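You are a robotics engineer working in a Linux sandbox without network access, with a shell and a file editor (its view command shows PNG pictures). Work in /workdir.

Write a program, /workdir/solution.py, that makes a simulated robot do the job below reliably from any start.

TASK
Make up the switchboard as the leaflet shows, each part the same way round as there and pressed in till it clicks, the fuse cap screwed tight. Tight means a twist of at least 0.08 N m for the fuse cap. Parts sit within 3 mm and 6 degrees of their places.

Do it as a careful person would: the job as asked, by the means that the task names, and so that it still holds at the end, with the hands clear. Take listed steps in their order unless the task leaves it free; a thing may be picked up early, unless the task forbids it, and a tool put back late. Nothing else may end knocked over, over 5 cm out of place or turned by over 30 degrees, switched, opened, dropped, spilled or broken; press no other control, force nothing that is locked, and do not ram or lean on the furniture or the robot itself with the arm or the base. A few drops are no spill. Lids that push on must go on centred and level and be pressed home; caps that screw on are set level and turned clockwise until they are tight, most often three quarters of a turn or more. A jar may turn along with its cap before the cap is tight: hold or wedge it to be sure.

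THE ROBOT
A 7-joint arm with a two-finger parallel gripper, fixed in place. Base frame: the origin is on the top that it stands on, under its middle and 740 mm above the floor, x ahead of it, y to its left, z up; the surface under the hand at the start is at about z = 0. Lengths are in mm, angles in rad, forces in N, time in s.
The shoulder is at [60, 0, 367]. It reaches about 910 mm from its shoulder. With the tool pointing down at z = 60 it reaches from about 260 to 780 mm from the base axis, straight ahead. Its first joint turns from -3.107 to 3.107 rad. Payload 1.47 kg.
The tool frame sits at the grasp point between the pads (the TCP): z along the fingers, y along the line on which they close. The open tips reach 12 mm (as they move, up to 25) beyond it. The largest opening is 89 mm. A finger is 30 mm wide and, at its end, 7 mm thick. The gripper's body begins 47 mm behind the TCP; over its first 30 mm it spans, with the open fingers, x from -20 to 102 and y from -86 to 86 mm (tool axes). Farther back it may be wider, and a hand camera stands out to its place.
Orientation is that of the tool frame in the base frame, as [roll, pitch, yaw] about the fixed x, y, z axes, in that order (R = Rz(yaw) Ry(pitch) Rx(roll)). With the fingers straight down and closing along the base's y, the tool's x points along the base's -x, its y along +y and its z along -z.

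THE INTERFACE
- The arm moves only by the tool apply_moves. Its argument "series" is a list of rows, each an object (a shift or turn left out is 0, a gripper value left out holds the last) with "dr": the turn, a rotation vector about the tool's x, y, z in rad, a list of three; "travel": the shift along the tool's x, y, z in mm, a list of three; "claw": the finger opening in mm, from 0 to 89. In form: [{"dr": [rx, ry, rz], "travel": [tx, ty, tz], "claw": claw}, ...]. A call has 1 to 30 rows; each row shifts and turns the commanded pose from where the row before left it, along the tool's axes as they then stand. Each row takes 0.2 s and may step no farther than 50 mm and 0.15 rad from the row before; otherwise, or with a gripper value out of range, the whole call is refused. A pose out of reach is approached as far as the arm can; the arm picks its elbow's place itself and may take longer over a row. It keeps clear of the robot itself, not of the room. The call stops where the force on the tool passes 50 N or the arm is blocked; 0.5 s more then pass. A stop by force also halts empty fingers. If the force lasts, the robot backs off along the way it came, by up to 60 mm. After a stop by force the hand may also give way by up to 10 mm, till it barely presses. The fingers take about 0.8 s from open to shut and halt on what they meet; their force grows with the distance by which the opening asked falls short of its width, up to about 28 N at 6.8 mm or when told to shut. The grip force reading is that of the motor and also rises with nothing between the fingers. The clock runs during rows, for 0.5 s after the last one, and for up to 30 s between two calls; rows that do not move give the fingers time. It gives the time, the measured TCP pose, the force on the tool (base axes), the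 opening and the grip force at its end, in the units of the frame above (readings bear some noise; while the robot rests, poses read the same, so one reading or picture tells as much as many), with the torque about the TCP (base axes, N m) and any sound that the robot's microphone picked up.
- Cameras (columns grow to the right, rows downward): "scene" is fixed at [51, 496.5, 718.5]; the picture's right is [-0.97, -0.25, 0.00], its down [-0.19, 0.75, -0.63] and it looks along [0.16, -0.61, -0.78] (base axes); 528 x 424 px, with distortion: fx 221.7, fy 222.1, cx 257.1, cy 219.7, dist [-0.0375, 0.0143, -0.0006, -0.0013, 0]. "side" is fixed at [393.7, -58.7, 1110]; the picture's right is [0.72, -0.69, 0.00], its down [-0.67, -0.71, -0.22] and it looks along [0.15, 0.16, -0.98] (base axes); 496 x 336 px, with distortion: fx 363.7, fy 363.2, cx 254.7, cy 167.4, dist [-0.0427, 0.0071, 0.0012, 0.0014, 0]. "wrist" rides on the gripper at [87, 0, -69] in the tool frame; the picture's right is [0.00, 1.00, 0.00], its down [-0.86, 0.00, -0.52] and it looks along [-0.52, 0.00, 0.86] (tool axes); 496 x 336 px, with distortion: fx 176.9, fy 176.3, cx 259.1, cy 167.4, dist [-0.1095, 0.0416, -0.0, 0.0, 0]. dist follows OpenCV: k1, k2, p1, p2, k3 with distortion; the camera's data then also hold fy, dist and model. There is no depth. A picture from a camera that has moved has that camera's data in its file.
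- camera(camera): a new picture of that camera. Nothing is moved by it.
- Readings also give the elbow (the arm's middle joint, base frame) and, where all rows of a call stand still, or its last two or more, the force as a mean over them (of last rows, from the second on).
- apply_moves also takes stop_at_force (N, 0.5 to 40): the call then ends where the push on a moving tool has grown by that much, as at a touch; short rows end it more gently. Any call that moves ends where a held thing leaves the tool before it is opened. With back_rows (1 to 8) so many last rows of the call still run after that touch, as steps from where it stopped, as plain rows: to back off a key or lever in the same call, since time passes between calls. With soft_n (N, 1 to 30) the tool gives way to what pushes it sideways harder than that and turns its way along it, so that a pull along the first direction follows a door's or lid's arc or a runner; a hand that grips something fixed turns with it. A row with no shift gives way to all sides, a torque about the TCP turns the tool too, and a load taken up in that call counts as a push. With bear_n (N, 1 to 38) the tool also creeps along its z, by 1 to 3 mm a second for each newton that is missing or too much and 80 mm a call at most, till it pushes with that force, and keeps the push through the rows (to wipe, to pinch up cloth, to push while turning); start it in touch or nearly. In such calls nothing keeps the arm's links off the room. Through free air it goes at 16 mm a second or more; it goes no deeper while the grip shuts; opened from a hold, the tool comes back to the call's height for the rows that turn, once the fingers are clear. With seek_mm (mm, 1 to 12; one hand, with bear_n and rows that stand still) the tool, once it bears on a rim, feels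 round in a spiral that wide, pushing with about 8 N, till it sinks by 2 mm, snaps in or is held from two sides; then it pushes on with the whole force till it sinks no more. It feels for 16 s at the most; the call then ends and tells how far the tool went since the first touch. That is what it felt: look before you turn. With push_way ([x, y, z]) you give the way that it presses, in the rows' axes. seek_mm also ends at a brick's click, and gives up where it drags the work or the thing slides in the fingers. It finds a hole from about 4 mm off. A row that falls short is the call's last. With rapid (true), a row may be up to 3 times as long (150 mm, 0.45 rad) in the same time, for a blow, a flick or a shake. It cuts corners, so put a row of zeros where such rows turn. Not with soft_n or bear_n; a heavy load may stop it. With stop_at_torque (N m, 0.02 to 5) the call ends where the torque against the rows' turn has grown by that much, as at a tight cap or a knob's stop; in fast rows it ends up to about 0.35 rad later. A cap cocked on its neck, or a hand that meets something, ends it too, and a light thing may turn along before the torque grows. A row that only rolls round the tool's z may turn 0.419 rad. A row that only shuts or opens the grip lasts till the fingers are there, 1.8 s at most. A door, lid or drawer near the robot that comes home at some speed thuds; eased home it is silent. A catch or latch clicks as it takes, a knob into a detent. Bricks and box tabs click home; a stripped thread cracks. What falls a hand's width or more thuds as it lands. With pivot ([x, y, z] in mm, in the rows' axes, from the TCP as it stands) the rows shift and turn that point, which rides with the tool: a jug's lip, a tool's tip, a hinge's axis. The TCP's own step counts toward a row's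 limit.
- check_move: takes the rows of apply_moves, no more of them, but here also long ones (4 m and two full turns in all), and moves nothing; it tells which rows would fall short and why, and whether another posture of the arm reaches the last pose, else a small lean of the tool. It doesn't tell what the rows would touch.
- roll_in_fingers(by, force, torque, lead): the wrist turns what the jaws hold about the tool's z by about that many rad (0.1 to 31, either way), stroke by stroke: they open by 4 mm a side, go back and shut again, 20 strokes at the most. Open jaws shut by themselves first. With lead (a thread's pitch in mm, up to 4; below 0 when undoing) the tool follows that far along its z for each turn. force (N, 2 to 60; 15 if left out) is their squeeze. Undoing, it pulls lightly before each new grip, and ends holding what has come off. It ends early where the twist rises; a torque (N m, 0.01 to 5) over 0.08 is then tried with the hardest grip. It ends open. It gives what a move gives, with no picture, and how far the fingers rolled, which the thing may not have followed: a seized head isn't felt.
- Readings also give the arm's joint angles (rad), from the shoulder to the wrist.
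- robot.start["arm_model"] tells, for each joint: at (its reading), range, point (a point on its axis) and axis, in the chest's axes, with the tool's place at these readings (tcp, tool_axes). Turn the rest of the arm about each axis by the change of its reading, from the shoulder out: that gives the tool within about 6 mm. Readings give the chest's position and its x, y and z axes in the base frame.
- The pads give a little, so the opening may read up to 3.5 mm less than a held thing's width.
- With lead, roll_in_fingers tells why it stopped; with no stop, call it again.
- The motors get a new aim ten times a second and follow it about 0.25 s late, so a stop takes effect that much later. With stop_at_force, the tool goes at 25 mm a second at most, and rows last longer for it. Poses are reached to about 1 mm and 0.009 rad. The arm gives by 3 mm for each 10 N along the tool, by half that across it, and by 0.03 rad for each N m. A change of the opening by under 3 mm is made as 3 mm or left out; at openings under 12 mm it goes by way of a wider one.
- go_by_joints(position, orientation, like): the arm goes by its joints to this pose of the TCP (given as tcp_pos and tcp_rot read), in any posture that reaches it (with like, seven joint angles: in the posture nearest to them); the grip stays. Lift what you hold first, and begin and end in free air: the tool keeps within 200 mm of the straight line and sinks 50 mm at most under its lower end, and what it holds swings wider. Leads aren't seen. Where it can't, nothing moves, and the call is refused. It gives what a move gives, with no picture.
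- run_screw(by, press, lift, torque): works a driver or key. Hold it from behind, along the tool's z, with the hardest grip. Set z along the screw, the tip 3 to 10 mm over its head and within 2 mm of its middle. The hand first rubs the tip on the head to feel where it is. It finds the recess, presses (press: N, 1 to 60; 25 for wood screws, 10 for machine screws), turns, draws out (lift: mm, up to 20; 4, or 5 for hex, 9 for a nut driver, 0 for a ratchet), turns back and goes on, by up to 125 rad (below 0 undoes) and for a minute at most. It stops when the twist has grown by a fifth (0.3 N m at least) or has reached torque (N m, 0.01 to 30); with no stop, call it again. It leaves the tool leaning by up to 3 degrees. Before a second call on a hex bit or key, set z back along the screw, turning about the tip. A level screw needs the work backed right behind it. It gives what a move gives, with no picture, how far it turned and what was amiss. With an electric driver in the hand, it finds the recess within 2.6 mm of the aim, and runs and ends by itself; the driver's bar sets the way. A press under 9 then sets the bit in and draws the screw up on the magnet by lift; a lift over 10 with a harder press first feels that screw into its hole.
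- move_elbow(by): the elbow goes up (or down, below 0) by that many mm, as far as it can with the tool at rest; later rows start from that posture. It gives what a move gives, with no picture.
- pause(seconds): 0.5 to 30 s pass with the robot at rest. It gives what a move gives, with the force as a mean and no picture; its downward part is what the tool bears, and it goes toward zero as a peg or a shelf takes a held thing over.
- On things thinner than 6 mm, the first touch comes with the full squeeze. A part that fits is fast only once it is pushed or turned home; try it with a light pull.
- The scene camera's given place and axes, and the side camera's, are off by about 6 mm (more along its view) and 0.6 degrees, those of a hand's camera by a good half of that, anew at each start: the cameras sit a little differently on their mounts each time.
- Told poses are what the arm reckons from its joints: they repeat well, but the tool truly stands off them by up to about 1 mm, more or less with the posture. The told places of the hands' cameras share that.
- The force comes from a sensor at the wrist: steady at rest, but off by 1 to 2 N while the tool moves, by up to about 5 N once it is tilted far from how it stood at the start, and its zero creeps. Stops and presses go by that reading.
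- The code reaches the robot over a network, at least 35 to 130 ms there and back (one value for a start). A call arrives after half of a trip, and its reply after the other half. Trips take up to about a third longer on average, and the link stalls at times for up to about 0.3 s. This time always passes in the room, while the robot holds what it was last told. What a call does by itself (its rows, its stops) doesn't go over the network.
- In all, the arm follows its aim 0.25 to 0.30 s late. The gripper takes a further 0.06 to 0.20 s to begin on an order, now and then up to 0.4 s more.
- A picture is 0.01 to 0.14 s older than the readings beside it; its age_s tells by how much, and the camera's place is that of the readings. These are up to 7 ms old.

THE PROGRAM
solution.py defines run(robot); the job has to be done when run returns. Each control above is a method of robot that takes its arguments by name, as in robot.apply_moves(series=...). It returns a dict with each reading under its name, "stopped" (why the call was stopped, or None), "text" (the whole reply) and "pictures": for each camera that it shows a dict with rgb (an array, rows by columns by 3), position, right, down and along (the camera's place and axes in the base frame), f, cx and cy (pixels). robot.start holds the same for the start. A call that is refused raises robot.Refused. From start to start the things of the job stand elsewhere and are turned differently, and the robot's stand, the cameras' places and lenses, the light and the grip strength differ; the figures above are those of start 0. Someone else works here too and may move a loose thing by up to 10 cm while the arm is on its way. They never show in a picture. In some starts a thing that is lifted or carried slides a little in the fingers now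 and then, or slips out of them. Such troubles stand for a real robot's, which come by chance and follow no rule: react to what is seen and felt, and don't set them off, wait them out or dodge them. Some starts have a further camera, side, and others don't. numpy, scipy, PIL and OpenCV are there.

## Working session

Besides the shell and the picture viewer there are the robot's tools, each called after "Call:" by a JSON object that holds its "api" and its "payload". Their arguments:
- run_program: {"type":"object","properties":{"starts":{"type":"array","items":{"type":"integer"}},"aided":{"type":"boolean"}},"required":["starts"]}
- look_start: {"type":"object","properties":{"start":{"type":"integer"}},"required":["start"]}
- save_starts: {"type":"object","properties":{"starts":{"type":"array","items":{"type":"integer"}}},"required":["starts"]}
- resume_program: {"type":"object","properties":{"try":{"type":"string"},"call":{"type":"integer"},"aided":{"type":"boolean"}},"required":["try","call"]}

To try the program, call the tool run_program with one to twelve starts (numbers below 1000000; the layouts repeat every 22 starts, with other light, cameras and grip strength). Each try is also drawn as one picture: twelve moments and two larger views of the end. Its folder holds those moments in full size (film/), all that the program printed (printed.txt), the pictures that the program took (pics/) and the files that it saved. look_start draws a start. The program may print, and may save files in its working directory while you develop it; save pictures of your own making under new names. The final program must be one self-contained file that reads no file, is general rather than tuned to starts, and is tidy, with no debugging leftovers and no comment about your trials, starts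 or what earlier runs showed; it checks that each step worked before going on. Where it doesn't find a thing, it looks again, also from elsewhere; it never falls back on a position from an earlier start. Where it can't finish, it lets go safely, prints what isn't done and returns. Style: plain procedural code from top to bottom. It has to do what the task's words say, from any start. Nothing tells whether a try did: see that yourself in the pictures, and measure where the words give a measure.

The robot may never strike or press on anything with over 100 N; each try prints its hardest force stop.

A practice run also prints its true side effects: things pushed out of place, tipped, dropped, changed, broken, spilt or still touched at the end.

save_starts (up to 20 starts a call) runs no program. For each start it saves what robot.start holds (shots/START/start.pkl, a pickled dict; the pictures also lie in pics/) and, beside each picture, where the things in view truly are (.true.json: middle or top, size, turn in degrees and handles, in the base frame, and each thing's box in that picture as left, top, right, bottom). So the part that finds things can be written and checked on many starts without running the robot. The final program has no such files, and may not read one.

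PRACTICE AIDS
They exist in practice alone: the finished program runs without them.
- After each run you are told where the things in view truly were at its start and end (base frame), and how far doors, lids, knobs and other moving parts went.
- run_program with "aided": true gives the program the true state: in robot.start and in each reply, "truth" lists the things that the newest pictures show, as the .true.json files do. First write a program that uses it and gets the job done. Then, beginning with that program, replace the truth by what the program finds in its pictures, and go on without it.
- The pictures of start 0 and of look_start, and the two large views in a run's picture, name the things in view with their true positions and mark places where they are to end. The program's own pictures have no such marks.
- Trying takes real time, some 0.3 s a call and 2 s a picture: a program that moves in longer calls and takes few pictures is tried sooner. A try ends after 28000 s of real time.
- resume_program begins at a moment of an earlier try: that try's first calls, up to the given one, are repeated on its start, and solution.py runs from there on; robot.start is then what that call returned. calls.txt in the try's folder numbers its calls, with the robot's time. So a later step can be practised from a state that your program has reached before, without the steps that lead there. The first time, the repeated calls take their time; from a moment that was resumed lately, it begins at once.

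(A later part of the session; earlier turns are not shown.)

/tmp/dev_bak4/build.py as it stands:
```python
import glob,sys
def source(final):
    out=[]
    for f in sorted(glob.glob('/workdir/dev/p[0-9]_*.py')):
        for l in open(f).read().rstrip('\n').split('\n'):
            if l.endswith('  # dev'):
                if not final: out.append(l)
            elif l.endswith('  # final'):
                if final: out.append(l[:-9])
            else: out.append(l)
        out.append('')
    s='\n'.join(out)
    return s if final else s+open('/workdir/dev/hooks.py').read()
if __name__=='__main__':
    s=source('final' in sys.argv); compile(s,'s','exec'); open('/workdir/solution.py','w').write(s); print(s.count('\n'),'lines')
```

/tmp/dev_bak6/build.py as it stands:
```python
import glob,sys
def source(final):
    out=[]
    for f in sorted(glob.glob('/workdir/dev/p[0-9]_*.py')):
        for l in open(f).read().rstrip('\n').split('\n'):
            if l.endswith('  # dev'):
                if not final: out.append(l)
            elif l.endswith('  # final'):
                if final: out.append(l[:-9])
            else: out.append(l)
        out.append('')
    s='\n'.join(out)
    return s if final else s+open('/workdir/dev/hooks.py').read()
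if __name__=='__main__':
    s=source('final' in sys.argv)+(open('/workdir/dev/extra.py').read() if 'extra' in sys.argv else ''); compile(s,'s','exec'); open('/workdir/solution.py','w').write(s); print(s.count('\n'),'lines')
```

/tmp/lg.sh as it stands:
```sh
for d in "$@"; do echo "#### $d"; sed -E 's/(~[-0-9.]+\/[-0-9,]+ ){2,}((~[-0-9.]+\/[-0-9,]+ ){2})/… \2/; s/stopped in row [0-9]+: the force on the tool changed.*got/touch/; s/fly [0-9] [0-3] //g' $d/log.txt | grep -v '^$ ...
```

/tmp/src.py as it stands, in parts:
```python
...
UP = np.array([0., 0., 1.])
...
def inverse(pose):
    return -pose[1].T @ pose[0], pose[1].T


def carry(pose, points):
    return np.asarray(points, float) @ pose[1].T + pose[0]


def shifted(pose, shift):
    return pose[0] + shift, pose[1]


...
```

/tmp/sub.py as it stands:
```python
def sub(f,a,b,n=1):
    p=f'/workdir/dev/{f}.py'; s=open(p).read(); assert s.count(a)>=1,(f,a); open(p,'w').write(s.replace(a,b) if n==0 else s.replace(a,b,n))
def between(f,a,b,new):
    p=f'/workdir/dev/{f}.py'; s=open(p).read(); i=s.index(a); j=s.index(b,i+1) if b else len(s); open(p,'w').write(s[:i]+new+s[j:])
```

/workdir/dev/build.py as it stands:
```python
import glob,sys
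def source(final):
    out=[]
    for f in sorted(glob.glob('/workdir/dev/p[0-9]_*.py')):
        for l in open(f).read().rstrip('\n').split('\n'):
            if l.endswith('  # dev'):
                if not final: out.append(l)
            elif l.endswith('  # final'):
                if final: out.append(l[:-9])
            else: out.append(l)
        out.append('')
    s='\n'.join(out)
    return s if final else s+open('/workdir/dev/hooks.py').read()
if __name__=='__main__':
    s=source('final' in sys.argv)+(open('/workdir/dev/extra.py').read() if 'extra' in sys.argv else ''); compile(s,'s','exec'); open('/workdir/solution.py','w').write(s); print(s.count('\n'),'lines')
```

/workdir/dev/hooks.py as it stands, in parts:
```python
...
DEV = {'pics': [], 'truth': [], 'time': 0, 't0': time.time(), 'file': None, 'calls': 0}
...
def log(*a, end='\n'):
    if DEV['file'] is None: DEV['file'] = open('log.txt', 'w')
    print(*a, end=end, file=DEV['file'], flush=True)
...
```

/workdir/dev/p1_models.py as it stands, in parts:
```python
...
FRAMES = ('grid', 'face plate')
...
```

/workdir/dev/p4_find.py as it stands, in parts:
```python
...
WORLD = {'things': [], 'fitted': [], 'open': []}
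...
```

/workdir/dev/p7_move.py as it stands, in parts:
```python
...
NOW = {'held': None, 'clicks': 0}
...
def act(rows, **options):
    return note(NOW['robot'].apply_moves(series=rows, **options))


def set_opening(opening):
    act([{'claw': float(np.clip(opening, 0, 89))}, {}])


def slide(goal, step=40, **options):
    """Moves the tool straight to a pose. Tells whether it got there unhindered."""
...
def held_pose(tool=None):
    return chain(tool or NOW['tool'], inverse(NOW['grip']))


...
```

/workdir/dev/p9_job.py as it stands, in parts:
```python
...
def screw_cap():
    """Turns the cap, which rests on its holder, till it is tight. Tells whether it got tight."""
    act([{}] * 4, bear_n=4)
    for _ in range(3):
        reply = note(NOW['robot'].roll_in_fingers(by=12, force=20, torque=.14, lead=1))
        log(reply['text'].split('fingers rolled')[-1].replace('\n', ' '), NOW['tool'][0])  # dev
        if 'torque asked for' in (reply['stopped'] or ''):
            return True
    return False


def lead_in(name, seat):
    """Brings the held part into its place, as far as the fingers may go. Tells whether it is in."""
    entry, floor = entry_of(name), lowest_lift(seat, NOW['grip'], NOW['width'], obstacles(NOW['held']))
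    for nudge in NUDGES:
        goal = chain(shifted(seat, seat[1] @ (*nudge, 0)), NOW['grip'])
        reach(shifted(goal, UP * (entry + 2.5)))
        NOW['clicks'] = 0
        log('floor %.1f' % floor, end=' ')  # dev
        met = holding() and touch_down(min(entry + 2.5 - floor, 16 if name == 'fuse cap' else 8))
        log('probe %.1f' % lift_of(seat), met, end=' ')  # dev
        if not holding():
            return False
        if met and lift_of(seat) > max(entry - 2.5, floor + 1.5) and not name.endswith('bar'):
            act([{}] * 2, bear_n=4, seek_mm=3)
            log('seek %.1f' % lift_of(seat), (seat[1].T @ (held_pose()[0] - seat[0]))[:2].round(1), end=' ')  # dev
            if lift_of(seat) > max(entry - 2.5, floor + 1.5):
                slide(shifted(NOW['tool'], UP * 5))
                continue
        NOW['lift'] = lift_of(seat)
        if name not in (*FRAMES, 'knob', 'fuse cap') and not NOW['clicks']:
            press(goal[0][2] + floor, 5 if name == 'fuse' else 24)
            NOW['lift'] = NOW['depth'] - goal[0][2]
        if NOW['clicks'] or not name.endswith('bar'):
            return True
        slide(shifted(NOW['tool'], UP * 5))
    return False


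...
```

```bash
cd /workdir; cat > /tmp/e4.py <<'E'
exec(open('/tmp/sub.py').read())
sub('p9_job',"        slide(shifted(NOW['tool'], UP * 5))\n    return False\n","        slide(shifted(NOW['tool'], UP * 5))\n    return name in FRAMES\n")
sub('p9_job',"NOW['tool'][0])  # dev\n        if 'torque","NOW['tool'][0], [k for k in reply if 'roll' in k or 'stroke' in k])  # dev\n        if 'torque")
E
python3 /tmp/e4.py; cp dev/extra.py dev/extra_plate.py; cat > dev/extra.py <<'E'

_fly, _put_in, DROPS = fly, put_in, {}
def put_in(place):
    if not DROPS:
        r = np.random.default_rng(int(abs(NOW['robot'].start['tcp_pos'][0] * 1000 + NOW['robot'].start['tcp_pos'][1] * 77)) + 1)
        DROPS.update({r.choice([2, 14]): r.uniform(.25, 1), r.integers(3, 14): r.choice([r.uniform(.2, 1), 1, 2]), r.choice([15, 16, 17]): r.uniform(.2, 1), -1: 0})
        log('DROPS', DROPS)
    DEV['drop'] = DROPS.pop(len(WORLD['fitted']), None)
    return _put_in(place)
def fly(goal):
    f = DEV.pop('drop', None)
    if f is None: return _fly(goal)
    _fly(NOW['joints'] + (goal - NOW['joints']) * f - np.eye(7)[1] * .16 * np.sin(np.pi * f) if f < 1 else goal)
    if f == 2: slide(shifted(NOW['tool'], -UP * 18))
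    log('FORCED DROP', f, carry(inverse(WORLD['kit']), held_pose()[0]).round())
    set_opening(NOW['width'] + 8); act([{}] * 3); 
    if NOW['held']['name'] in FRAMES or f >= 1: slide(shifted(NOW['tool'], UP * 25))
    set_opening(0)
    return False
E
python3 dev/build.py extra
```

```text
1810 lines
```

Call:
{"api": "run_program", "payload": {"starts": [32,34,36,39,42,44,46,48,51,55,59,61], "aided": true}}

```text
start 32: the program crashed; ended at 1161 s after 798 calls; force stops 0; side effects: none; picture: runs/024_start32/film.png
truly, at the start (base frame, mm): neutral bar middle [492.0, 55.0, 21.0], turned 146.0 degrees; earth bar middle [581.0, 3.0, 21.0], turned -23.0 degrees; grey grid middle [337.0, 216.0, 26.0], turned -45.0 degrees; indicator lamp middle [239.0, 141.0, 29.0], turned -45.0 degrees; fuse holder middle [547.0, -167.0, 30.0], turned -45.0 degrees; light switch middle [314.0, 66.0, 30.0], turned -45.0 degrees; light switch middle [202.0, 179.0, 30.0], turned -45.0 degrees; light switch middle [600.0, 47.0, 30.0], turned -137.0 degrees; bell push middle [585.0, -225.0, 30.0], turned -153.0 degrees; fan regulator middle [318.0, -136.0, 26.0], turned 142.0 degrees; socket module middle [255.0, 15.0, 28.0], turned -45.0 degrees; socket module middle [653.0, -401.0, 24.0], turned 100.0 degrees; charger module middle [488.0, -211.0, 28.0], turned -116.0 degrees; power switch middle [276.0, 104.0, 30.0], turned -45.0 degrees; power switch middle [663.0, -313.0, 30.0], turned 88.0 degrees; gold face plate middle [697.0, -144.0, 28.0], turned -45.0 degrees
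truly, at the end (base frame, mm): neutral bar middle [393.0, -18.0, 25.0], turned 135.0 degrees; earth bar middle [463.0, -89.0, 25.0], turned -45.0 degrees; grey grid middle [428.0, -54.0, 59.0], turned -45.0 degrees; indicator lamp middle [394.0, 29.0, 60.0], turned -45.0 degrees; fuse holder middle [411.0, 12.0, 61.0], turned -45.0 degrees; light switch middle [427.0, -5.0, 61.0], turned -45.0 degrees; light switch middle [461.0, -38.0, 62.0], turned -45.0 degrees; light switch middle [444.0, -21.0, 61.0], turned -44.0 degrees; bell push middle [477.0, -54.0, 62.0], turned -45.0 degrees; fan regulator middle [502.0, -80.0, 63.0], turned -45.0 degrees; socket module middle [354.0, -28.0, 59.0], turned -45.0 degrees; socket module middle [404.0, -78.0, 59.0], turned -45.0 degrees; charger module middle [454.0, -128.0, 59.0], turned 135.0 degrees; power switch middle [429.0, -102.0, 61.0], turned -46.0 degrees; power switch middle [379.0, -52.0, 61.0], turned -45.0 degrees; gold face plate middle [533.0, -36.0, 68.0], turned -46.0 degrees
Traceback (most recent call last):
  File "solution.py", line 1743, in run
    fit(name, placed(*spot))
    ~~~^^^^^^^^^^^^^^^^^^^^^
  File "solution.py", line 1714, in fit
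    if plan and put_in(chain(place, placed(yaw=plan['spin']))) or 'missed' in NOW and fell_in(name, place):
                                                                                      ~~~~~~~^^^^^^^^^^^^^
  File "solution.py", line 1693, in fell_in
    find_frame(thing)
    ~~~~~~~~~~^^^^^^^
  File "solution.py", line 1338, in find_frame
    if views and locate_frame(thing, views):
                 ~~~~~~~~~~~~^^^^^^^^^^^^^^
  File "solution.py", line 1322, in locate_frame
    _, rough = max((settle(name, close, heights, spot, level, (30, 30, .15, .15, .2), 14, 9) for spot in spots),
               ~~~^^^^^^^^^^^^^^^^^^^^^^^^^^^^^^^^^^^^^^^^^^^^^^^^^^^^^^^^^^^^^^^^^^^^^^^^^^^^^^^^^^^^^^^^^^^^^^
  File "solution.py", line 1322, in <genexpr>
    _, rough = max((settle(name, close, heights, spot, level, (30, 30, .15, .15, .2), 14, 9) for spot in spots),
                    ~~~~~~^^^^^^^^^^^^^^^^^^^^^^^^^^^^^^^^^^^^^^^^^^^^^^^^^^^^^^^^^^^^^^^^^^
  File "solution.py", line 692, in settle
    _, state = climb(score, (*spot[:2], 0, 0, 0), play, rounds, 80)
               ~~~~~^^^^^^^^^^^^^^^^^^^^^^^^^^^^^^^^^^^^^^^^^^^^^^^
  File "solution.py", line 494, in climb
    best = tries[np.argsort(-score(tries))[:count // 8]]
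                             ~~~~~^^^^^^^
  File "solution.py", line 690, in score
    return likeness(surface(name, gap), positions, rotations, views) - 15 * (positions + rotations @ centre_of(name))[:, 2]
           ~~~~~~~~^^^^^^^^^^^^^^^^^^^^^^^^^^^^^^^^^^^^^^^^^^^^^^^^^
  File "solution.py", line 485, in likeness
    return total / len(views)
           ~~~~~~^~~~~~~~~~~~
ZeroDivisionError: division by zero

start 34: the program ran to its end; ended at 1723 s after 1255 calls; force stops 0; side effects: none; picture: runs/024_start34/film.png
truly, at the start (base frame, mm): cartridge fuse middle [360.0, -414.0, 28.0], turned 180.0 degrees; neutral bar middle [403.0, -418.0, 21.0], turned 107.0 degrees; earth bar middle [150.0, -260.0, 21.0], turned 67.0 degrees; grey grid middle [615.0, -391.0, 26.0], turned 180.0 degrees; indicator lamp middle [631.0, -269.0, 29.0], turned 180.0 degrees; fuse holder middle [195.0, -269.0, 30.0], turned 180.0 degrees; light switch middle [525.0, -269.0, 30.0], turned 180.0 degrees; light switch middle [684.0, -269.0, 30.0], turned 180.0 degrees; light switch middle [283.0, -434.0, 30.0], turned 107.0 degrees; bell push middle [-18.0, -250.0, 30.0], turned 159.0 degrees; fan regulator middle [607.0, -191.0, 32.0], turned 180.0 degrees; socket module middle [396.0, -120.0, 16.0], turned -120.0 degrees; socket module middle [60.0, -196.0, 28.0], turned -67.0 degrees; charger module middle [296.0, -105.0, 16.0], turned -162.0 degrees; power switch middle [578.0, -269.0, 30.0], turned 180.0 degrees; power switch middle [71.0, -258.0, 30.0], turned -109.0 degrees
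truly, at the end (base frame, mm): cartridge fuse middle [413.0, -275.0, 78.0], turned 175.0 degrees; neutral bar middle [410.0, -265.0, 25.0], turned 0.0 degrees; earth bar middle [310.0, -265.0, 25.0], turned 180.0 degrees; grey grid middle [360.0, -265.0, 59.0], turned 180.0 degrees; indicator lamp middle [443.0, -299.0, 60.0], turned -180.0 degrees; fuse holder middle [419.0, -299.0, 62.0], turned 180.0 degrees; light switch middle [372.0, -299.0, 61.0], turned -180.0 degrees; light switch middle [396.0, -299.0, 62.0], turned -180.0 degrees; light switch middle [349.0, -299.0, 62.0], turned -180.0 degrees; bell push middle [325.0, -299.0, 61.0], turned 180.0 degrees; fan regulator middle [290.0, -299.0, 63.0], turned -180.0 degrees; socket module middle [431.0, -231.0, 59.0], turned -180.0 degrees; socket module middle [360.0, -231.0, 59.0], turned 180.0 degrees; charger module middle [290.0, -231.0, 59.0], turned -180.0 degrees; power switch middle [396.0, -231.0, 62.0], turned -180.0 degrees; power switch middle [325.0, -231.0, 61.0], turned 180.0 degrees
Stopped: the fuse was not found. Not fitted: fuse, knob, fuse cap.
fitted 16

start 36: the program ran to its end; ended at 1200 s after 858 calls; force stops 0; side effects: sb knob on the floor; picture: runs/024_start36/film.png
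truly, at the start (base frame, mm): neutral bar middle [514.0, 32.0, 21.0], turned 124.0 degrees; earth bar middle [609.0, -74.0, 21.0], turned -45.0 degrees; grey grid middle [407.0, 146.0, 26.0], turned -45.0 degrees; indicator lamp middle [310.0, 71.0, 29.0], turned -45.0 degrees; fuse holder middle [618.0, -238.0, 30.0], turned -45.0 degrees; light switch middle [385.0, -4.0, 30.0], turned -45.0 degrees; light switch middle [272.0, 108.0, 30.0], turned -45.0 degrees; light switch middle [655.0, -275.0, 30.0], turned -45.0 degrees; bell push middle [693.0, -313.0, 30.0], turned -45.0 degrees; fan regulator middle [272.0, -1.0, 32.0], turned -45.0 degrees; socket module middle [326.0, -56.0, 28.0], turned -45.0 degrees; socket module middle [572.0, -357.0, 28.0], turned 14.0 degrees; charger module middle [430.0, -266.0, 16.0], turned 172.0 degrees; power switch middle [347.0, 33.0, 30.0], turned -45.0 degrees; power switch middle [743.0, -371.0, 30.0], turned 90.0 degrees; gold face plate middle [768.0, -215.0, 28.0], turned -45.0 degrees
truly, at the end (base frame, mm): neutral bar middle [464.0, -89.0, 25.0], turned 135.0 degrees; earth bar middle [534.0, -160.0, 25.0], turned -45.0 degrees; grey grid middle [499.0, -125.0, 59.0], turned -45.0 degrees; indicator lamp middle [465.0, -42.0, 61.0], turned -45.0 degrees; fuse holder middle [481.0, -59.0, 61.0], turned -45.0 degrees; light switch middle [515.0, -92.0, 62.0], turned -44.0 degrees; light switch middle [532.0, -109.0, 61.0], turned -45.0 degrees; light switch middle [498.0, -75.0, 61.0], turned -45.0 degrees; bell push middle [548.0, -125.0, 61.0], turned -45.0 degrees; fan regulator middle [573.0, -150.0, 63.0], turned -45.0 degrees; socket module middle [425.0, -99.0, 59.0], turned -45.0 degrees; socket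 module middle [475.0, -149.0, 59.0], turned -45.0 degrees; charger module middle [525.0, -199.0, 59.0], turned 135.0 degrees; power switch middle [450.0, -124.0, 62.0], turned -45.0 degrees; power switch middle [500.0, -173.0, 62.0], turned -45.0 degrees; gold face plate middle [499.0, -125.0, 69.0], turned -45.0 degrees
Stopped: the knob was not found. Not fitted: knob, fuse cap.
fitted 17

start 39: the program ran to its end; ended at 1370 s after 907 calls; force stops 0; side effects: none; picture: runs/024_start39/film.png
truly, at the start (base frame, mm): neutral bar middle [583.0, 20.0, 21.0], turned -97.0 degrees; earth bar middle [527.0, 45.0, 21.0], turned 42.0 degrees; grey grid middle [407.0, 146.0, 26.0], turned -45.0 degrees; indicator lamp middle [310.0, 71.0, 29.0], turned -45.0 degrees; fuse holder middle [618.0, -238.0, 30.0], turned -45.0 degrees; light switch middle [385.0, -4.0, 30.0], turned -45.0 degrees; light switch middle [272.0, 108.0, 30.0], turned -45.0 degrees; light switch middle [655.0, -275.0, 30.0], turned -45.0 degrees; bell push middle [750.0, -402.0, 30.0], turned -139.0 degrees; fan regulator middle [272.0, -1.0, 32.0], turned -45.0 degrees; socket module middle [326.0, -56.0, 28.0], turned -45.0 degrees; socket module middle [621.0, -351.0, 28.0], turned -45.0 degrees; charger module middle [530.0, -372.0, 16.0], turned -153.0 degrees; power switch middle [347.0, 33.0, 30.0], turned -45.0 degrees; power switch middle [730.0, -350.0, 30.0], turned -45.0 degrees; gold face plate middle [768.0, -215.0, 28.0], turned -45.0 degrees
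truly, at the end (base frame, mm): neutral bar middle [463.0, -89.0, 25.0], turned 135.0 degrees; earth bar middle [533.0, -160.0, 25.0], turned -45.0 degrees; grey grid middle [498.0, -125.0, 59.0], turned -45.0 degrees; indicator lamp middle [465.0, -42.0, 61.0], turned -45.0 degrees; fuse holder middle [481.0, -59.0, 61.0], turned -45.0 degrees; light switch middle [515.0, -92.0, 61.0], turned -45.0 degrees; light switch middle [531.0, -109.0, 62.0], turned -46.0 degrees; light switch middle [498.0, -76.0, 61.0], turned -45.0 degrees; bell push middle [548.0, -126.0, 61.0], turned -45.0 degrees; fan regulator middle [572.0, -151.0, 63.0], turned -45.0 degrees; socket module middle [474.0, -149.0, 59.0], turned -45.0 degrees; socket module middle [425.0, -99.0, 59.0], turned -45.0 degrees; charger module middle [524.0, -199.0, 59.0], turned 135.0 degrees; power switch middle [450.0, -123.0, 62.0], turned -45.0 degrees; power switch middle [499.0, -174.0, 62.0], turned -45.0 degrees; gold face plate middle [498.0, -125.0, 69.0], turned -45.0 degrees
fitted 19

start 42: the program ran to its end; ended at 634 s after 408 calls; force stops 0; side effects: none; picture: runs/024_start42/film.png
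truly, at the start (base frame, mm): neutral bar middle [451.0, 78.0, 21.0], turned 133.0 degrees; earth bar middle [516.0, 103.0, 21.0], turned 8.0 degrees; grey grid middle [337.0, 216.0, 26.0], turned -45.0 degrees; indicator lamp middle [239.0, 141.0, 29.0], turned -45.0 degrees; fuse holder middle [547.0, -167.0, 30.0], turned -45.0 degrees; light switch middle [307.0, 47.0, 30.0], turned -157.0 degrees; light switch middle [195.0, 211.0, 30.0], turned 31.0 degrees; light switch middle [585.0, -204.0, 30.0], turned -45.0 degrees; bell push middle [672.0, -322.0, 30.0], turned 134.0 degrees; fan regulator middle [201.0, 69.0, 32.0], turned -45.0 degrees; socket module middle [255.0, 15.0, 28.0], turned -45.0 degrees; socket module middle [543.0, -367.0, 21.0], turned 151.0 degrees; charger module middle [356.0, -215.0, 16.0], turned 33.0 degrees; power switch middle [276.0, 104.0, 30.0], turned -45.0 degrees; power switch middle [660.0, -279.0, 30.0], turned -45.0 degrees; gold face plate middle [697.0, -144.0, 28.0], turned -45.0 degrees
truly, at the end (base frame, mm): cartridge fuse middle [533.0, 52.0, 28.0], turned -45.0 degrees; neutral bar middle [392.0, -19.0, 25.0], turned 135.0 degrees; earth bar middle [463.0, -90.0, 25.0], turned -45.0 degrees; grey grid middle [427.0, -54.0, 59.0], turned -45.0 degrees; indicator lamp middle [393.0, 28.0, 61.0], turned -46.0 degrees; fuse holder middle [492.0, -74.0, 38.0], turned -39.0 degrees; light switch middle [307.0, 47.0, 30.0], turned -157.0 degrees; light switch middle [195.0, 211.0, 30.0], turned 31.0 degrees; light switch middle [585.0, -204.0, 30.0], turned -45.0 degrees; bell push middle [673.0, -322.0, 30.0], turned 134.0 degrees; fan regulator middle [201.0, 69.0, 32.0], turned -45.0 degrees; socket module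 middle [255.0, 15.0, 28.0], turned -45.0 degrees; socket module middle [543.0, -367.0, 21.0], turned 150.0 degrees; charger module middle [356.0, -215.0, 16.0], turned 33.0 degrees; power switch middle [277.0, 104.0, 30.0], turned -45.0 degrees; power switch middle [660.0, -279.0, 30.0], turned -45.0 degrees
Stopped: the fuse holder was not found. Not fitted: fuse holder, light switch, light switch, light switch, bell push, fan regulator, socket, socket, charger, power switch, power switch, face plate, fuse, knob, fuse cap.
fitted 4

start 44: the program ran to its end; ended at 1315 s after 1004 calls; force stops 0; side effects: none; picture: runs/024_start44/film.png
truly, at the start (base frame, mm): neutral bar middle [583.0, 331.0, 21.0], turned 57.0 degrees; earth bar middle [399.0, 385.0, 21.0], turned -2.0 degrees; grey grid middle [235.0, 341.0, 26.0], turned 0.0 degrees; indicator lamp middle [219.0, 219.0, 29.0], turned 0.0 degrees; fuse holder middle [655.0, 219.0, 30.0], turned 0.0 degrees; light switch middle [431.0, 337.0, 30.0], turned -54.0 degrees; light switch middle [166.0, 219.0, 30.0], turned 0.0 degrees; light switch middle [708.0, 219.0, 30.0], turned 0.0 degrees; bell push middle [761.0, 219.0, 30.0], turned 0.0 degrees; fan regulator middle [243.0, 141.0, 32.0], turned 0.0 degrees; socket module middle [320.0, 141.0, 28.0], turned 0.0 degrees; socket module middle [733.0, 49.0, 16.0], turned -84.0 degrees; charger module middle [451.0, 43.0, 16.0], turned -43.0 degrees; power switch middle [272.0, 219.0, 30.0], turned 0.0 degrees; power switch middle [856.0, 223.0, 30.0], turned -109.0 degrees; gold face plate middle [745.0, 341.0, 28.0], turned 0.0 degrees
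truly, at the end (base frame, mm): neutral bar middle [441.0, 214.0, 25.0], turned 0.0 degrees; earth bar middle [541.0, 214.0, 25.0], turned 0.0 degrees; grey grid middle [491.0, 214.0, 59.0], turned 0.0 degrees; indicator lamp middle [409.0, 248.0, 61.0], turned 0.0 degrees; fuse holder middle [432.0, 248.0, 61.0], turned 0.0 degrees; light switch middle [503.0, 248.0, 61.0], turned 0.0 degrees; light switch middle [479.0, 248.0, 62.0], turned 0.0 degrees; light switch middle [456.0, 248.0, 61.0], turned 0.0 degrees; bell push middle [526.0, 248.0, 61.0], turned 0.0 degrees; fan regulator middle [561.0, 248.0, 63.0], turned 0.0 degrees; socket module middle [420.0, 180.0, 59.0], turned 0.0 degrees; socket module middle [491.0, 180.0, 59.0], turned 0.0 degrees; charger module middle [561.0, 180.0, 59.0], turned 0.0 degrees; power switch middle [456.0, 180.0, 61.0], turned 0.0 degrees; power switch middle [510.0, 48.0, 18.0], turned -22.0 degrees; gold face plate middle [745.0, 341.0, 28.0], turned 0.0 degrees
Stopped: the power switch did not go home. Not fitted: power switch, face plate, fuse, knob, fuse cap.
fitted 14

start 46: the program ran to its end; ended at 672 s after 399 calls; force stops 0; side effects: none; picture: runs/024_start46/film.png
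truly, at the start (base frame, mm): neutral bar middle [573.0, 47.0, 21.0], turned 18.0 degrees; earth bar middle [639.0, -109.0, 21.0], turned -84.0 degrees; grey grid middle [407.0, 146.0, 26.0], turned -45.0 degrees; indicator lamp middle [310.0, 71.0, 29.0], turned -45.0 degrees; fuse holder middle [618.0, -238.0, 30.0], turned -45.0 degrees; light switch middle [385.0, -4.0, 30.0], turned -45.0 degrees; light switch middle [232.0, 160.0, 30.0], turned -1.0 degrees; light switch middle [655.0, -275.0, 30.0], turned -45.0 degrees; bell push middle [693.0, -313.0, 30.0], turned -45.0 degrees; fan regulator middle [390.0, -223.0, 20.0], turned 69.0 degrees; socket module middle [326.0, -56.0, 28.0], turned -45.0 degrees; socket module middle [607.0, -476.0, 16.0], turned 51.0 degrees; charger module middle [459.0, -312.0, 16.0], turned -163.0 degrees; power switch middle [550.0, -17.0, 30.0], turned 27.0 degrees; power switch middle [756.0, -398.0, 30.0], turned 22.0 degrees; gold face plate middle [768.0, -215.0, 28.0], turned -45.0 degrees
truly, at the end (base frame, mm): neutral bar middle [463.0, -90.0, 25.0], turned 135.0 degrees; earth bar middle [533.0, -160.0, 25.0], turned -45.0 degrees; grey grid middle [498.0, -125.0, 59.0], turned -45.0 degrees; indicator lamp middle [497.0, -56.0, 82.0], turned 141.0 degrees; fuse holder middle [618.0, -238.0, 30.0], turned -45.0 degrees; light switch middle [385.0, -4.0, 30.0], turned -45.0 degrees; light switch middle [232.0, 160.0, 30.0], turned -1.0 degrees; light switch middle [656.0, -275.0, 30.0], turned -45.0 degrees; bell push middle [693.0, -313.0, 30.0], turned -45.0 degrees; fan regulator middle [390.0, -223.0, 20.0], turned 69.0 degrees; socket module middle [326.0, -56.0, 28.0], turned -45.0 degrees; socket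 module middle [607.0, -476.0, 16.0], turned 51.0 degrees; charger module middle [459.0, -312.0, 16.0], turned -163.0 degrees; power switch middle [550.0, -17.0, 30.0], turned 27.0 degrees; power switch middle [756.0, -398.0, 30.0], turned 22.0 degrees; gold face plate middle [768.0, -215.0, 28.0], turned -45.0 degrees
Stopped: the lamp was not found. Not fitted: lamp, fuse holder, light switch, light switch, light switch, bell push, fan regulator, socket, socket, charger, power switch, power switch, face plate, fuse, knob, fuse cap.
fitted 3

start 48: the program crashed; ended at 910 s after 679 calls; force stops 0; side effects: none; picture: runs/024_start48/film.png
truly, at the start (base frame, mm): neutral bar middle [566.0, 19.0, 21.0], turned 162.0 degrees; earth bar middle [639.0, -82.0, 21.0], turned -45.0 degrees; grey grid middle [407.0, 146.0, 26.0], turned -45.0 degrees; indicator lamp middle [310.0, 71.0, 29.0], turned -45.0 degrees; fuse holder middle [665.0, -40.0, 30.0], turned -103.0 degrees; light switch middle [385.0, -4.0, 30.0], turned -45.0 degrees; light switch middle [272.0, 108.0, 30.0], turned -45.0 degrees; light switch middle [641.0, -256.0, 30.0], turned 19.0 degrees; bell push middle [693.0, -313.0, 30.0], turned -45.0 degrees; fan regulator middle [272.0, -1.0, 32.0], turned -45.0 degrees; socket module middle [326.0, -56.0, 28.0], turned -45.0 degrees; socket module middle [536.0, -387.0, 16.0], turned 58.0 degrees; charger module middle [566.0, -296.0, 28.0], turned -45.0 degrees; power switch middle [347.0, 33.0, 30.0], turned -45.0 degrees; power switch middle [731.0, -366.0, 30.0], turned 43.0 degrees; gold face plate middle [768.0, -215.0, 28.0], turned -45.0 degrees
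truly, at the end (base frame, mm): neutral bar middle [463.0, -89.0, 25.0], turned 135.0 degrees; earth bar middle [534.0, -160.0, 25.0], turned -45.0 degrees; grey grid middle [499.0, -125.0, 59.0], turned -45.0 degrees; indicator lamp middle [465.0, -42.0, 61.0], turned -45.0 degrees; fuse holder middle [481.0, -59.0, 61.0], turned -45.0 degrees; light switch middle [515.0, -92.0, 62.0], turned -44.0 degrees; light switch middle [531.0, -109.0, 61.0], turned -45.0 degrees; light switch middle [498.0, -75.0, 62.0], turned -45.0 degrees; bell push middle [548.0, -125.0, 62.0], turned -45.0 degrees; fan regulator middle [573.0, -150.0, 63.0], turned -44.0 degrees; socket module middle [425.0, -99.0, 59.0], turned -45.0 degrees; socket module middle [475.0, -149.0, 59.0], turned -45.0 degrees; charger module middle [525.0, -199.0, 59.0], turned -45.0 degrees; power switch middle [450.0, -123.0, 62.0], turned -45.0 degrees; power switch middle [500.0, -173.0, 62.0], turned -45.0 degrees; gold face plate middle [635.0, -184.0, 60.0], turned -64.0 degrees
Traceback (most recent call last):
  File "solution.py", line 1743, in run
    fit(name, placed(*spot))
    ~~~^^^^^^^^^^^^^^^^^^^^^
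  File "solution.py", line 1714, in fit
    if plan and put_in(chain(place, placed(yaw=plan['spin']))) or 'missed' in NOW and fell_in(name, place):
                                                                                      ~~~~~~~^^^^^^^^^^^^^
  File "solution.py", line 1693, in fell_in
    find_frame(thing)
    ~~~~~~~~~~^^^^^^^
  File "solution.py", line 1338, in find_frame
    if views and locate_frame(thing, views):
                 ~~~~~~~~~~~~^^^^^^^^^^^^^^
  File "solution.py", line 1322, in locate_frame
    _, rough = max((settle(name, close, heights, spot, level, (30, 30, .15, .15, .2), 14, 9) for spot in spots),
               ~~~^^^^^^^^^^^^^^^^^^^^^^^^^^^^^^^^^^^^^^^^^^^^^^^^^^^^^^^^^^^^^^^^^^^^^^^^^^^^^^^^^^^^^^^^^^^^^^
  File "solution.py", line 1322, in <genexpr>
    _, rough = max((settle(name, close, heights, spot, level, (30, 30, .15, .15, .2), 14, 9) for spot in spots),
                    ~~~~~~^^^^^^^^^^^^^^^^^^^^^^^^^^^^^^^^^^^^^^^^^^^^^^^^^^^^^^^^^^^^^^^^^^
  File "solution.py", line 692, in settle
    _, state = climb(score, (*spot[:2], 0, 0, 0), play, rounds, 80)
               ~~~~~^^^^^^^^^^^^^^^^^^^^^^^^^^^^^^^^^^^^^^^^^^^^^^^
  File "solution.py", line 494, in climb
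    best = tries[np.argsort(-score(tries))[:count // 8]]
                             ~~~~~^^^^^^^
  File "solution.py", line 690, in score
    return likeness(surface(name, gap), positions, rotations, views) - 15 * (positions + rotations @ centre_of(name))[:, 2]
           ~~~~~~~~^^^^^^^^^^^^^^^^^^^^^^^^^^^^^^^^^^^^^^^^^^^^^^^^^
  File "solution.py", line 485, in likeness
    return total / len(views)
           ~~~~~~^~~~~~~~~~~~
ZeroDivisionError: division by zero

start 51: the program ran to its end; ended at 2004 s after 1595 calls; force stops 0; side effects: none; picture: runs/024_start51/film.png
truly, at the start (base frame, mm): neutral bar middle [698.0, -52.0, 21.0], turned 140.0 degrees; earth bar middle [556.0, 42.0, 21.0], turned 141.0 degrees; grey grid middle [407.0, 146.0, 26.0], turned -45.0 degrees; indicator lamp middle [310.0, 71.0, 29.0], turned -45.0 degrees; fuse holder middle [607.0, -252.0, 30.0], turned 55.0 degrees; light switch middle [385.0, -4.0, 30.0], turned -45.0 degrees; light switch middle [272.0, 108.0, 30.0], turned -45.0 degrees; light switch middle [655.0, -275.0, 30.0], turned -45.0 degrees; bell push middle [693.0, -313.0, 30.0], turned -45.0 degrees; fan regulator middle [272.0, -1.0, 32.0], turned -45.0 degrees; socket module middle [354.0, -206.0, 16.0], turned 41.0 degrees; socket module middle [621.0, -351.0, 28.0], turned -45.0 degrees; charger module middle [402.0, -271.0, 16.0], turned -117.0 degrees; power switch middle [347.0, 33.0, 30.0], turned -45.0 degrees; power switch middle [759.0, -378.0, 30.0], turned -14.0 degrees; gold face plate middle [768.0, -215.0, 28.0], turned -45.0 degrees
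truly, at the end (base frame, mm): cartridge fuse middle [472.0, -97.0, 77.0], turned -98.0 degrees; neutral bar middle [464.0, -89.0, 25.0], turned 135.0 degrees; earth bar middle [534.0, -160.0, 25.0], turned 135.0 degrees; grey grid middle [499.0, -125.0, 59.0], turned -45.0 degrees; indicator lamp middle [465.0, -42.0, 61.0], turned -45.0 degrees; fuse holder middle [481.0, -59.0, 61.0], turned -45.0 degrees; light switch middle [515.0, -92.0, 62.0], turned -45.0 degrees; light switch middle [532.0, -109.0, 62.0], turned -45.0 degrees; light switch middle [498.0, -75.0, 61.0], turned -44.0 degrees; bell push middle [548.0, -125.0, 62.0], turned -45.0 degrees; fan regulator middle [573.0, -150.0, 63.0], turned -45.0 degrees; socket module middle [475.0, -149.0, 59.0], turned -45.0 degrees; socket module middle [425.0, -99.0, 59.0], turned -45.0 degrees; charger module middle [525.0, -198.0, 59.0], turned -45.0 degrees; power switch middle [450.0, -123.0, 62.0], turned -45.0 degrees; power switch middle [500.0, -173.0, 62.0], turned -45.0 degrees
Stopped: the fuse did not go home. Not fitted: fuse, knob, fuse cap.
fitted 16

start 55: the program ran to its end; ended at 655 s after 400 calls; force stops 0; side effects: none; picture: runs/024_start55/film.png
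truly, at the start (base frame, mm): neutral bar middle [387.0, -401.0, 21.0], turned -28.0 degrees; earth bar middle [443.0, -407.0, 21.0], turned 74.0 degrees; grey grid middle [391.0, -85.0, 26.0], turned -90.0 degrees; indicator lamp middle [273.0, 93.0, 22.0], turned 170.0 degrees; fuse holder middle [269.0, -505.0, 30.0], turned -90.0 degrees; light switch middle [269.0, -175.0, 30.0], turned -90.0 degrees; light switch middle [269.0, -16.0, 30.0], turned -90.0 degrees; light switch middle [269.0, -558.0, 30.0], turned -90.0 degrees; bell push middle [272.0, -647.0, 30.0], turned -26.0 degrees; fan regulator middle [199.0, -176.0, 32.0], turned 53.0 degrees; socket module middle [101.0, -390.0, 16.0], turned 134.0 degrees; socket module middle [120.0, -547.0, 16.0], turned 73.0 degrees; charger module middle [116.0, -297.0, 16.0], turned -4.0 degrees; power switch middle [269.0, -122.0, 30.0], turned -90.0 degrees; power switch middle [219.0, -773.0, 11.0], turned 32.0 degrees; gold face plate middle [391.0, -595.0, 28.0], turned -90.0 degrees
truly, at the end (base frame, mm): neutral bar middle [265.0, -290.0, 25.0], turned -90.0 degrees; earth bar middle [265.0, -390.0, 25.0], turned 90.0 degrees; grey grid middle [265.0, -340.0, 59.0], turned -90.0 degrees; indicator lamp middle [299.0, -258.0, 60.0], turned 90.0 degrees; fuse holder middle [296.0, -282.0, 75.0], turned -90.0 degrees; light switch middle [269.0, -175.0, 30.0], turned -90.0 degrees; light switch middle [269.0, -16.0, 30.0], turned -90.0 degrees; light switch middle [269.0, -558.0, 30.0], turned -90.0 degrees; bell push middle [272.0, -647.0, 30.0], turned -26.0 degrees; fan regulator middle [199.0, -176.0, 32.0], turned 53.0 degrees; socket module middle [101.0, -390.0, 16.0], turned 134.0 degrees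; socket module middle [120.0, -547.0, 16.0], turned 73.0 degrees; charger module middle [116.0, -297.0, 16.0], turned -4.0 degrees; power switch middle [269.0, -122.0, 30.0], turned -90.0 degrees; power switch middle [219.0, -773.0, 11.0], turned 32.0 degrees; gold face plate middle [391.0, -595.0, 28.0], turned -90.0 degrees
Stopped: the fuse holder was not found. Not fitted: fuse holder, light switch, light switch, light switch, bell push, fan regulator, socket, socket, charger, power switch, power switch, face plate, fuse, knob, fuse cap.
fitted 4

start 59: the program ran to its end; ended at 1344 s after 911 calls; force stops 0; side effects: none; picture: runs/024_start59/film.png
truly, at the start (base frame, mm): neutral bar middle [522.0, 18.0, 21.0], turned 171.0 degrees; earth bar middle [645.0, -10.0, 21.0], turned -53.0 degrees; grey grid middle [407.0, 146.0, 26.0], turned -45.0 degrees; indicator lamp middle [310.0, 71.0, 29.0], turned -45.0 degrees; fuse holder middle [604.0, -242.0, 30.0], turned -14.0 degrees; light switch middle [385.0, -4.0, 30.0], turned -45.0 degrees; light switch middle [272.0, 108.0, 30.0], turned -45.0 degrees; light switch middle [655.0, -275.0, 30.0], turned -45.0 degrees; bell push middle [693.0, -313.0, 30.0], turned -45.0 degrees; fan regulator middle [272.0, -1.0, 32.0], turned -45.0 degrees; socket module middle [326.0, -56.0, 28.0], turned -45.0 degrees; socket module middle [631.0, -462.0, 16.0], turned -120.0 degrees; charger module middle [512.0, -380.0, 16.0], turned -171.0 degrees; power switch middle [347.0, 33.0, 30.0], turned -45.0 degrees; power switch middle [730.0, -350.0, 30.0], turned -45.0 degrees; gold face plate middle [768.0, -215.0, 28.0], turned -45.0 degrees
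truly, at the end (base frame, mm): neutral bar middle [463.0, -90.0, 25.0], turned 135.0 degrees; earth bar middle [533.0, -160.0, 25.0], turned -46.0 degrees; grey grid middle [498.0, -125.0, 59.0], turned -45.0 degrees; indicator lamp middle [464.0, -42.0, 60.0], turned -45.0 degrees; fuse holder middle [481.0, -59.0, 61.0], turned -45.0 degrees; light switch middle [514.0, -92.0, 61.0], turned -45.0 degrees; light switch middle [531.0, -109.0, 61.0], turned -45.0 degrees; light switch middle [497.0, -76.0, 61.0], turned -45.0 degrees; bell push middle [547.0, -126.0, 61.0], turned -45.0 degrees; fan regulator middle [572.0, -151.0, 63.0], turned -45.0 degrees; socket module middle [424.0, -99.0, 59.0], turned -45.0 degrees; socket module middle [474.0, -149.0, 59.0], turned -45.0 degrees; charger module middle [524.0, -199.0, 59.0], turned 135.0 degrees; power switch middle [449.0, -124.0, 62.0], turned -45.0 degrees; power switch middle [499.0, -174.0, 62.0], turned -45.0 degrees; gold face plate middle [498.0, -125.0, 69.0], turned -45.0 degrees
fitted 19

start 61: the program ran to its end; ended at 1564 s after 1042 calls; force stops 0; side effects: none; picture: runs/024_start61/film.png
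truly, at the start (base frame, mm): neutral bar middle [583.0, 20.0, 21.0], turned -97.0 degrees; earth bar middle [527.0, 45.0, 21.0], turned 42.0 degrees; grey grid middle [407.0, 146.0, 26.0], turned -45.0 degrees; indicator lamp middle [310.0, 71.0, 29.0], turned -45.0 degrees; fuse holder middle [618.0, -238.0, 30.0], turned -45.0 degrees; light switch middle [385.0, -4.0, 30.0], turned -45.0 degrees; light switch middle [272.0, 108.0, 30.0], turned -45.0 degrees; light switch middle [655.0, -275.0, 30.0], turned -45.0 degrees; bell push middle [750.0, -402.0, 30.0], turned -139.0 degrees; fan regulator middle [272.0, -1.0, 32.0], turned -45.0 degrees; socket module middle [326.0, -56.0, 28.0], turned -45.0 degrees; socket module middle [621.0, -351.0, 28.0], turned -45.0 degrees; charger module middle [530.0, -372.0, 16.0], turned -153.0 degrees; power switch middle [347.0, 33.0, 30.0], turned -45.0 degrees; power switch middle [730.0, -350.0, 30.0], turned -45.0 degrees; gold face plate middle [768.0, -215.0, 28.0], turned -45.0 degrees
truly, at the end (base frame, mm): neutral bar middle [463.0, -89.0, 25.0], turned 134.0 degrees; earth bar middle [534.0, -160.0, 25.0], turned -45.0 degrees; grey grid middle [498.0, -125.0, 59.0], turned -45.0 degrees; indicator lamp middle [465.0, -42.0, 61.0], turned -45.0 degrees; fuse holder middle [481.0, -59.0, 61.0], turned -45.0 degrees; light switch middle [514.0, -92.0, 62.0], turned -45.0 degrees; light switch middle [531.0, -109.0, 61.0], turned -45.0 degrees; light switch middle [498.0, -76.0, 61.0], turned -46.0 degrees; bell push middle [548.0, -126.0, 61.0], turned -45.0 degrees; fan regulator middle [572.0, -151.0, 63.0], turned -46.0 degrees; socket module middle [474.0, -149.0, 59.0], turned -45.0 degrees;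 socket module middle [425.0, -98.0, 59.0], turned -45.0 degrees; charger module middle [524.0, -199.0, 59.0], turned 135.0 degrees; power switch middle [450.0, -123.0, 62.0], turned -45.0 degrees; power switch middle [499.0, -174.0, 61.0], turned -45.0 degrees; gold face plate middle [498.0, -125.0, 69.0], turned -45.0 degrees
fitted 19
```

```bash
cd /workdir; cat > /tmp/dr.sh <<'E'
for d in "$@"; do echo "## $d $(tail -1 $d/log.txt)"; W=${W:-210} bash /tmp/lg.sh $d | awk -v N=${N:-9} '/^== /{s=$0; n=0} /FORCED|LOST/{if(n<=0)print s; n=N} n>0{print "  "$0; n--}' | sed -E 's/(#[0-9]+ )(#[0-9]+ )+/\1…/g'; done
E
N=8 bash /tmp/dr.sh runs/024_start{42,46,55,44}; grep -h -o 'LOST.*' runs/0{18,19,22}*/log.txt; grep -h 'strokes' runs/024_start39/log.txt | cut -c1-300 | tail -1
```

```text
## runs/024_start42 END t=634 real 1363
== 4 fuse holder t=315.1 real 770
  FORCED DROP 0.6648737289511 [ 42.  63. 147.]
  [heard: thud] LOST fuse holder 0.0 [ 42.  63. 147.]
  missed fuse holder
  #42 …closer [70. 35. 22.]
  #45 …closer [-82. -42.  23.]
  #47 …closer [ 74. -48.  24.]
  #49 …hunt fuse holder
  #51 …closer [72. 33. 22.]
  #60 …closer [-79. -41.  22.]
## runs/024_start46 END t=672 real 1660
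== 2 grid t=207.1 real 541
  FORCED DROP 0.7648930267278169 [-29.  67. 127.]
  LOST grid 0.0 [-31.  66. 152.]
  missed grid
  #37 …grid scatter 0 share 0.26
  grid scatter 30 share 0.95
  take grid fit cost -0.2 lean 3 open 60
  #40 grid scatter 0 share 0.83
  grasp True [ 0.5  1.  -0.5] 49.9 of 50.0
  #41 grip 0.82 0.82  [ 0.3 -0.2 -0.4] [-0. -0.  0.] floor -1.5 probe 7.2 True seek 4.9 [0.6 0.6] floor -1.5 probe 6.4 True seek 6.0 [0.9 0.3] floor -1.5 probe 6.1 True seek 8.5 [ 4.3 -3.9] floor -1.5 probe 5.4 T
== 3 lamp t=382.9 real 1079
  FORCED DROP 0.811139174404131 [-104.   55.  120.]
  LOST lamp 0.0 [-105.   55.  120.]
  missed lamp
  #44 …closer [-81.  31.  24.]
  #47 …closer [-81. -43.  23.]
  #49 …closer [-53.  48.  33.]
  #51 …thumb -4.1 thumb lift -4.1
  hunt lamp
  #53 …closer [-81. -41.  23.]
## runs/024_start55 END t=655 real 1465
== 2 grid t=125.6 real 355
  FORCED DROP 0.5389079049859246 [-81. 121. 139.]
  [heard: thud] LOST grid 0.0 [-81. 121. 163.]
  missed grid
  #21 …grid scatter 0 share 0.20
  grid scatter 30 share 0.96
  take grid fit cost 2.1 lean 17 open 60
  #24 grid scatter 0 share 0.85
  grasp True [-0. -0. -0.] 50.0 of 50.0
  #25 grip 0.81 0.81  [-0.2  0.5 -0.2] [0. 0. 0.] floor -1.5 probe 2.5 True thumb 1.0 … ~3.6/-3,5,20 ~2.4/-4,5,21 click
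== 4 fuse holder t=288.6 real 698
  FORCED DROP 1.0 [-60.  34.  89.]
  LOST fuse holder 0.0 [-59.  35. 114.]
  missed fuse holder
  #36 …closer [-39.  32.  24.]
  #39 …closer [-83. -43.  23.]
  #41 …closer [ 73. -50.  24.]
  #43 …thumb 14.1 … ~16.5/-5,4,23 ~16.4/-5,5,27 no click
  thumb lift 13.4
  thumb 14.2 … ~16.2/-6,7,34 ~16.1/-7,6,38 no click
## runs/024_start44 END t=1315 real 2722
== 9 fan regulator t=442.9 real 1157
  FORCED DROP 0.7854268572878995 [ 28.  39. 144.]
  LOST fan regulator 0.0 [ 28.  38. 144.]
  missed fan regulator
  #47 …take fan regulator fit cost -0.3 lean 0 open 62
  #50 inspect fan regulator {'fan regulator': 1.15}
      moved 0.9 0.8° t0 true fan regulator e[-1.1 -1.1] yaw 1 tilt 5 foot 76
  grasp True [-0.6 -0.5 -1. ] 45.2 of 45.0
  #51 grip 0.34 0.54  [ 0.9 -1.2  0.2] [ 4.  1. -0.] board 0.88 [-0.   0.6] -0.14 floor -0.5 probe 20.4 True seek 3.8 [-0.3 -1. ] … ~1.9/-4,-2,19 ~0.3/-6,-3,21 click
  #52      true fan regulator e[-0.7  1.3] yaw -0 tilt 0 foot 43
== 11 socket t=554.8 real 1414
  [stop: stopped in row 4: the held thing left the tool; the commanded pose is now the measured one] LOST socket 17.6 [ 242. -164.   50.]
  missed socket
  #57 …take socket fit cost -0.2 lean 0 open 62
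  #60 inspect socket {'socket': 1.81, 'charger': 1.4}
      moved 0.7 0.0° t0 true socket module e[-0.   1.1] yaw -0 tilt 0 foot 0
  grasp True [ 0.1 -0.8 -0. ] 44.8 of 45.0
  #61 grip 0.63 0.63  [-0.8 -0.2 -0.4] [ 0. -1.  1.] board 0.85 [ 0.5 -0.2] -0.05 floor -1.5 probe 20.1 True seek 1.6 [-1.4 -0.3] … ~2.7/-5,-2,14 ~1.9/-4,-3,14 click
  #62      true socket module e[ 0.2 -0.4] yaw -0 tilt 0 foot 43
== 14 power switch t=701.3 real 1737
  [stop: stopped in row 3: the held thing left the tool; the commanded pose is now the measured one] LOST power switch 32.3 [  41. -164.   50.]
  missed power switch
  #75 …take power switch fit cost 1.9 lean 0 open 62
  #78 inspect power switch {'power switch': 1.61}
      moved 0.7 0.8° t0 true power switch e[-0.6  0.6] yaw -1 tilt 0 foot 0
  grasp True [ 0.2 -0.3 -0.6] 45.2 of 45.0
  FORCED DROP 0.9547898315422961 [ 43. -38. 100.]
  LOST power switch 0.0 [ 42. -38.  99.]
  missed power switch
  #79 …gone fuse cap
  closer [-54.  44.  81.]
  #82 …closer [-55.  19.  81.]
  #84 …inspect power switch {'power switch': 1.49}
      moved 2.1 1.9° t58 true power switch e[3.  0.3] yaw -2 tilt 55 foot 62
  take power switch stage 0 cost 0.5 lean 18 open 73
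LOST bell push 0.0
LOST charger 0.0
LOST charger 22.5
LOST light switch 0.0
LOST light switch 5.6
LOST grid 0.0
[stop: the twist at the wrist rose to the torque asked for] : 0.349 strokes: 2 stopped: the twist at the wrist rose to the torque asked for [479.8 -59.4 106.3] ['fingers rolled', 'strokes']
```

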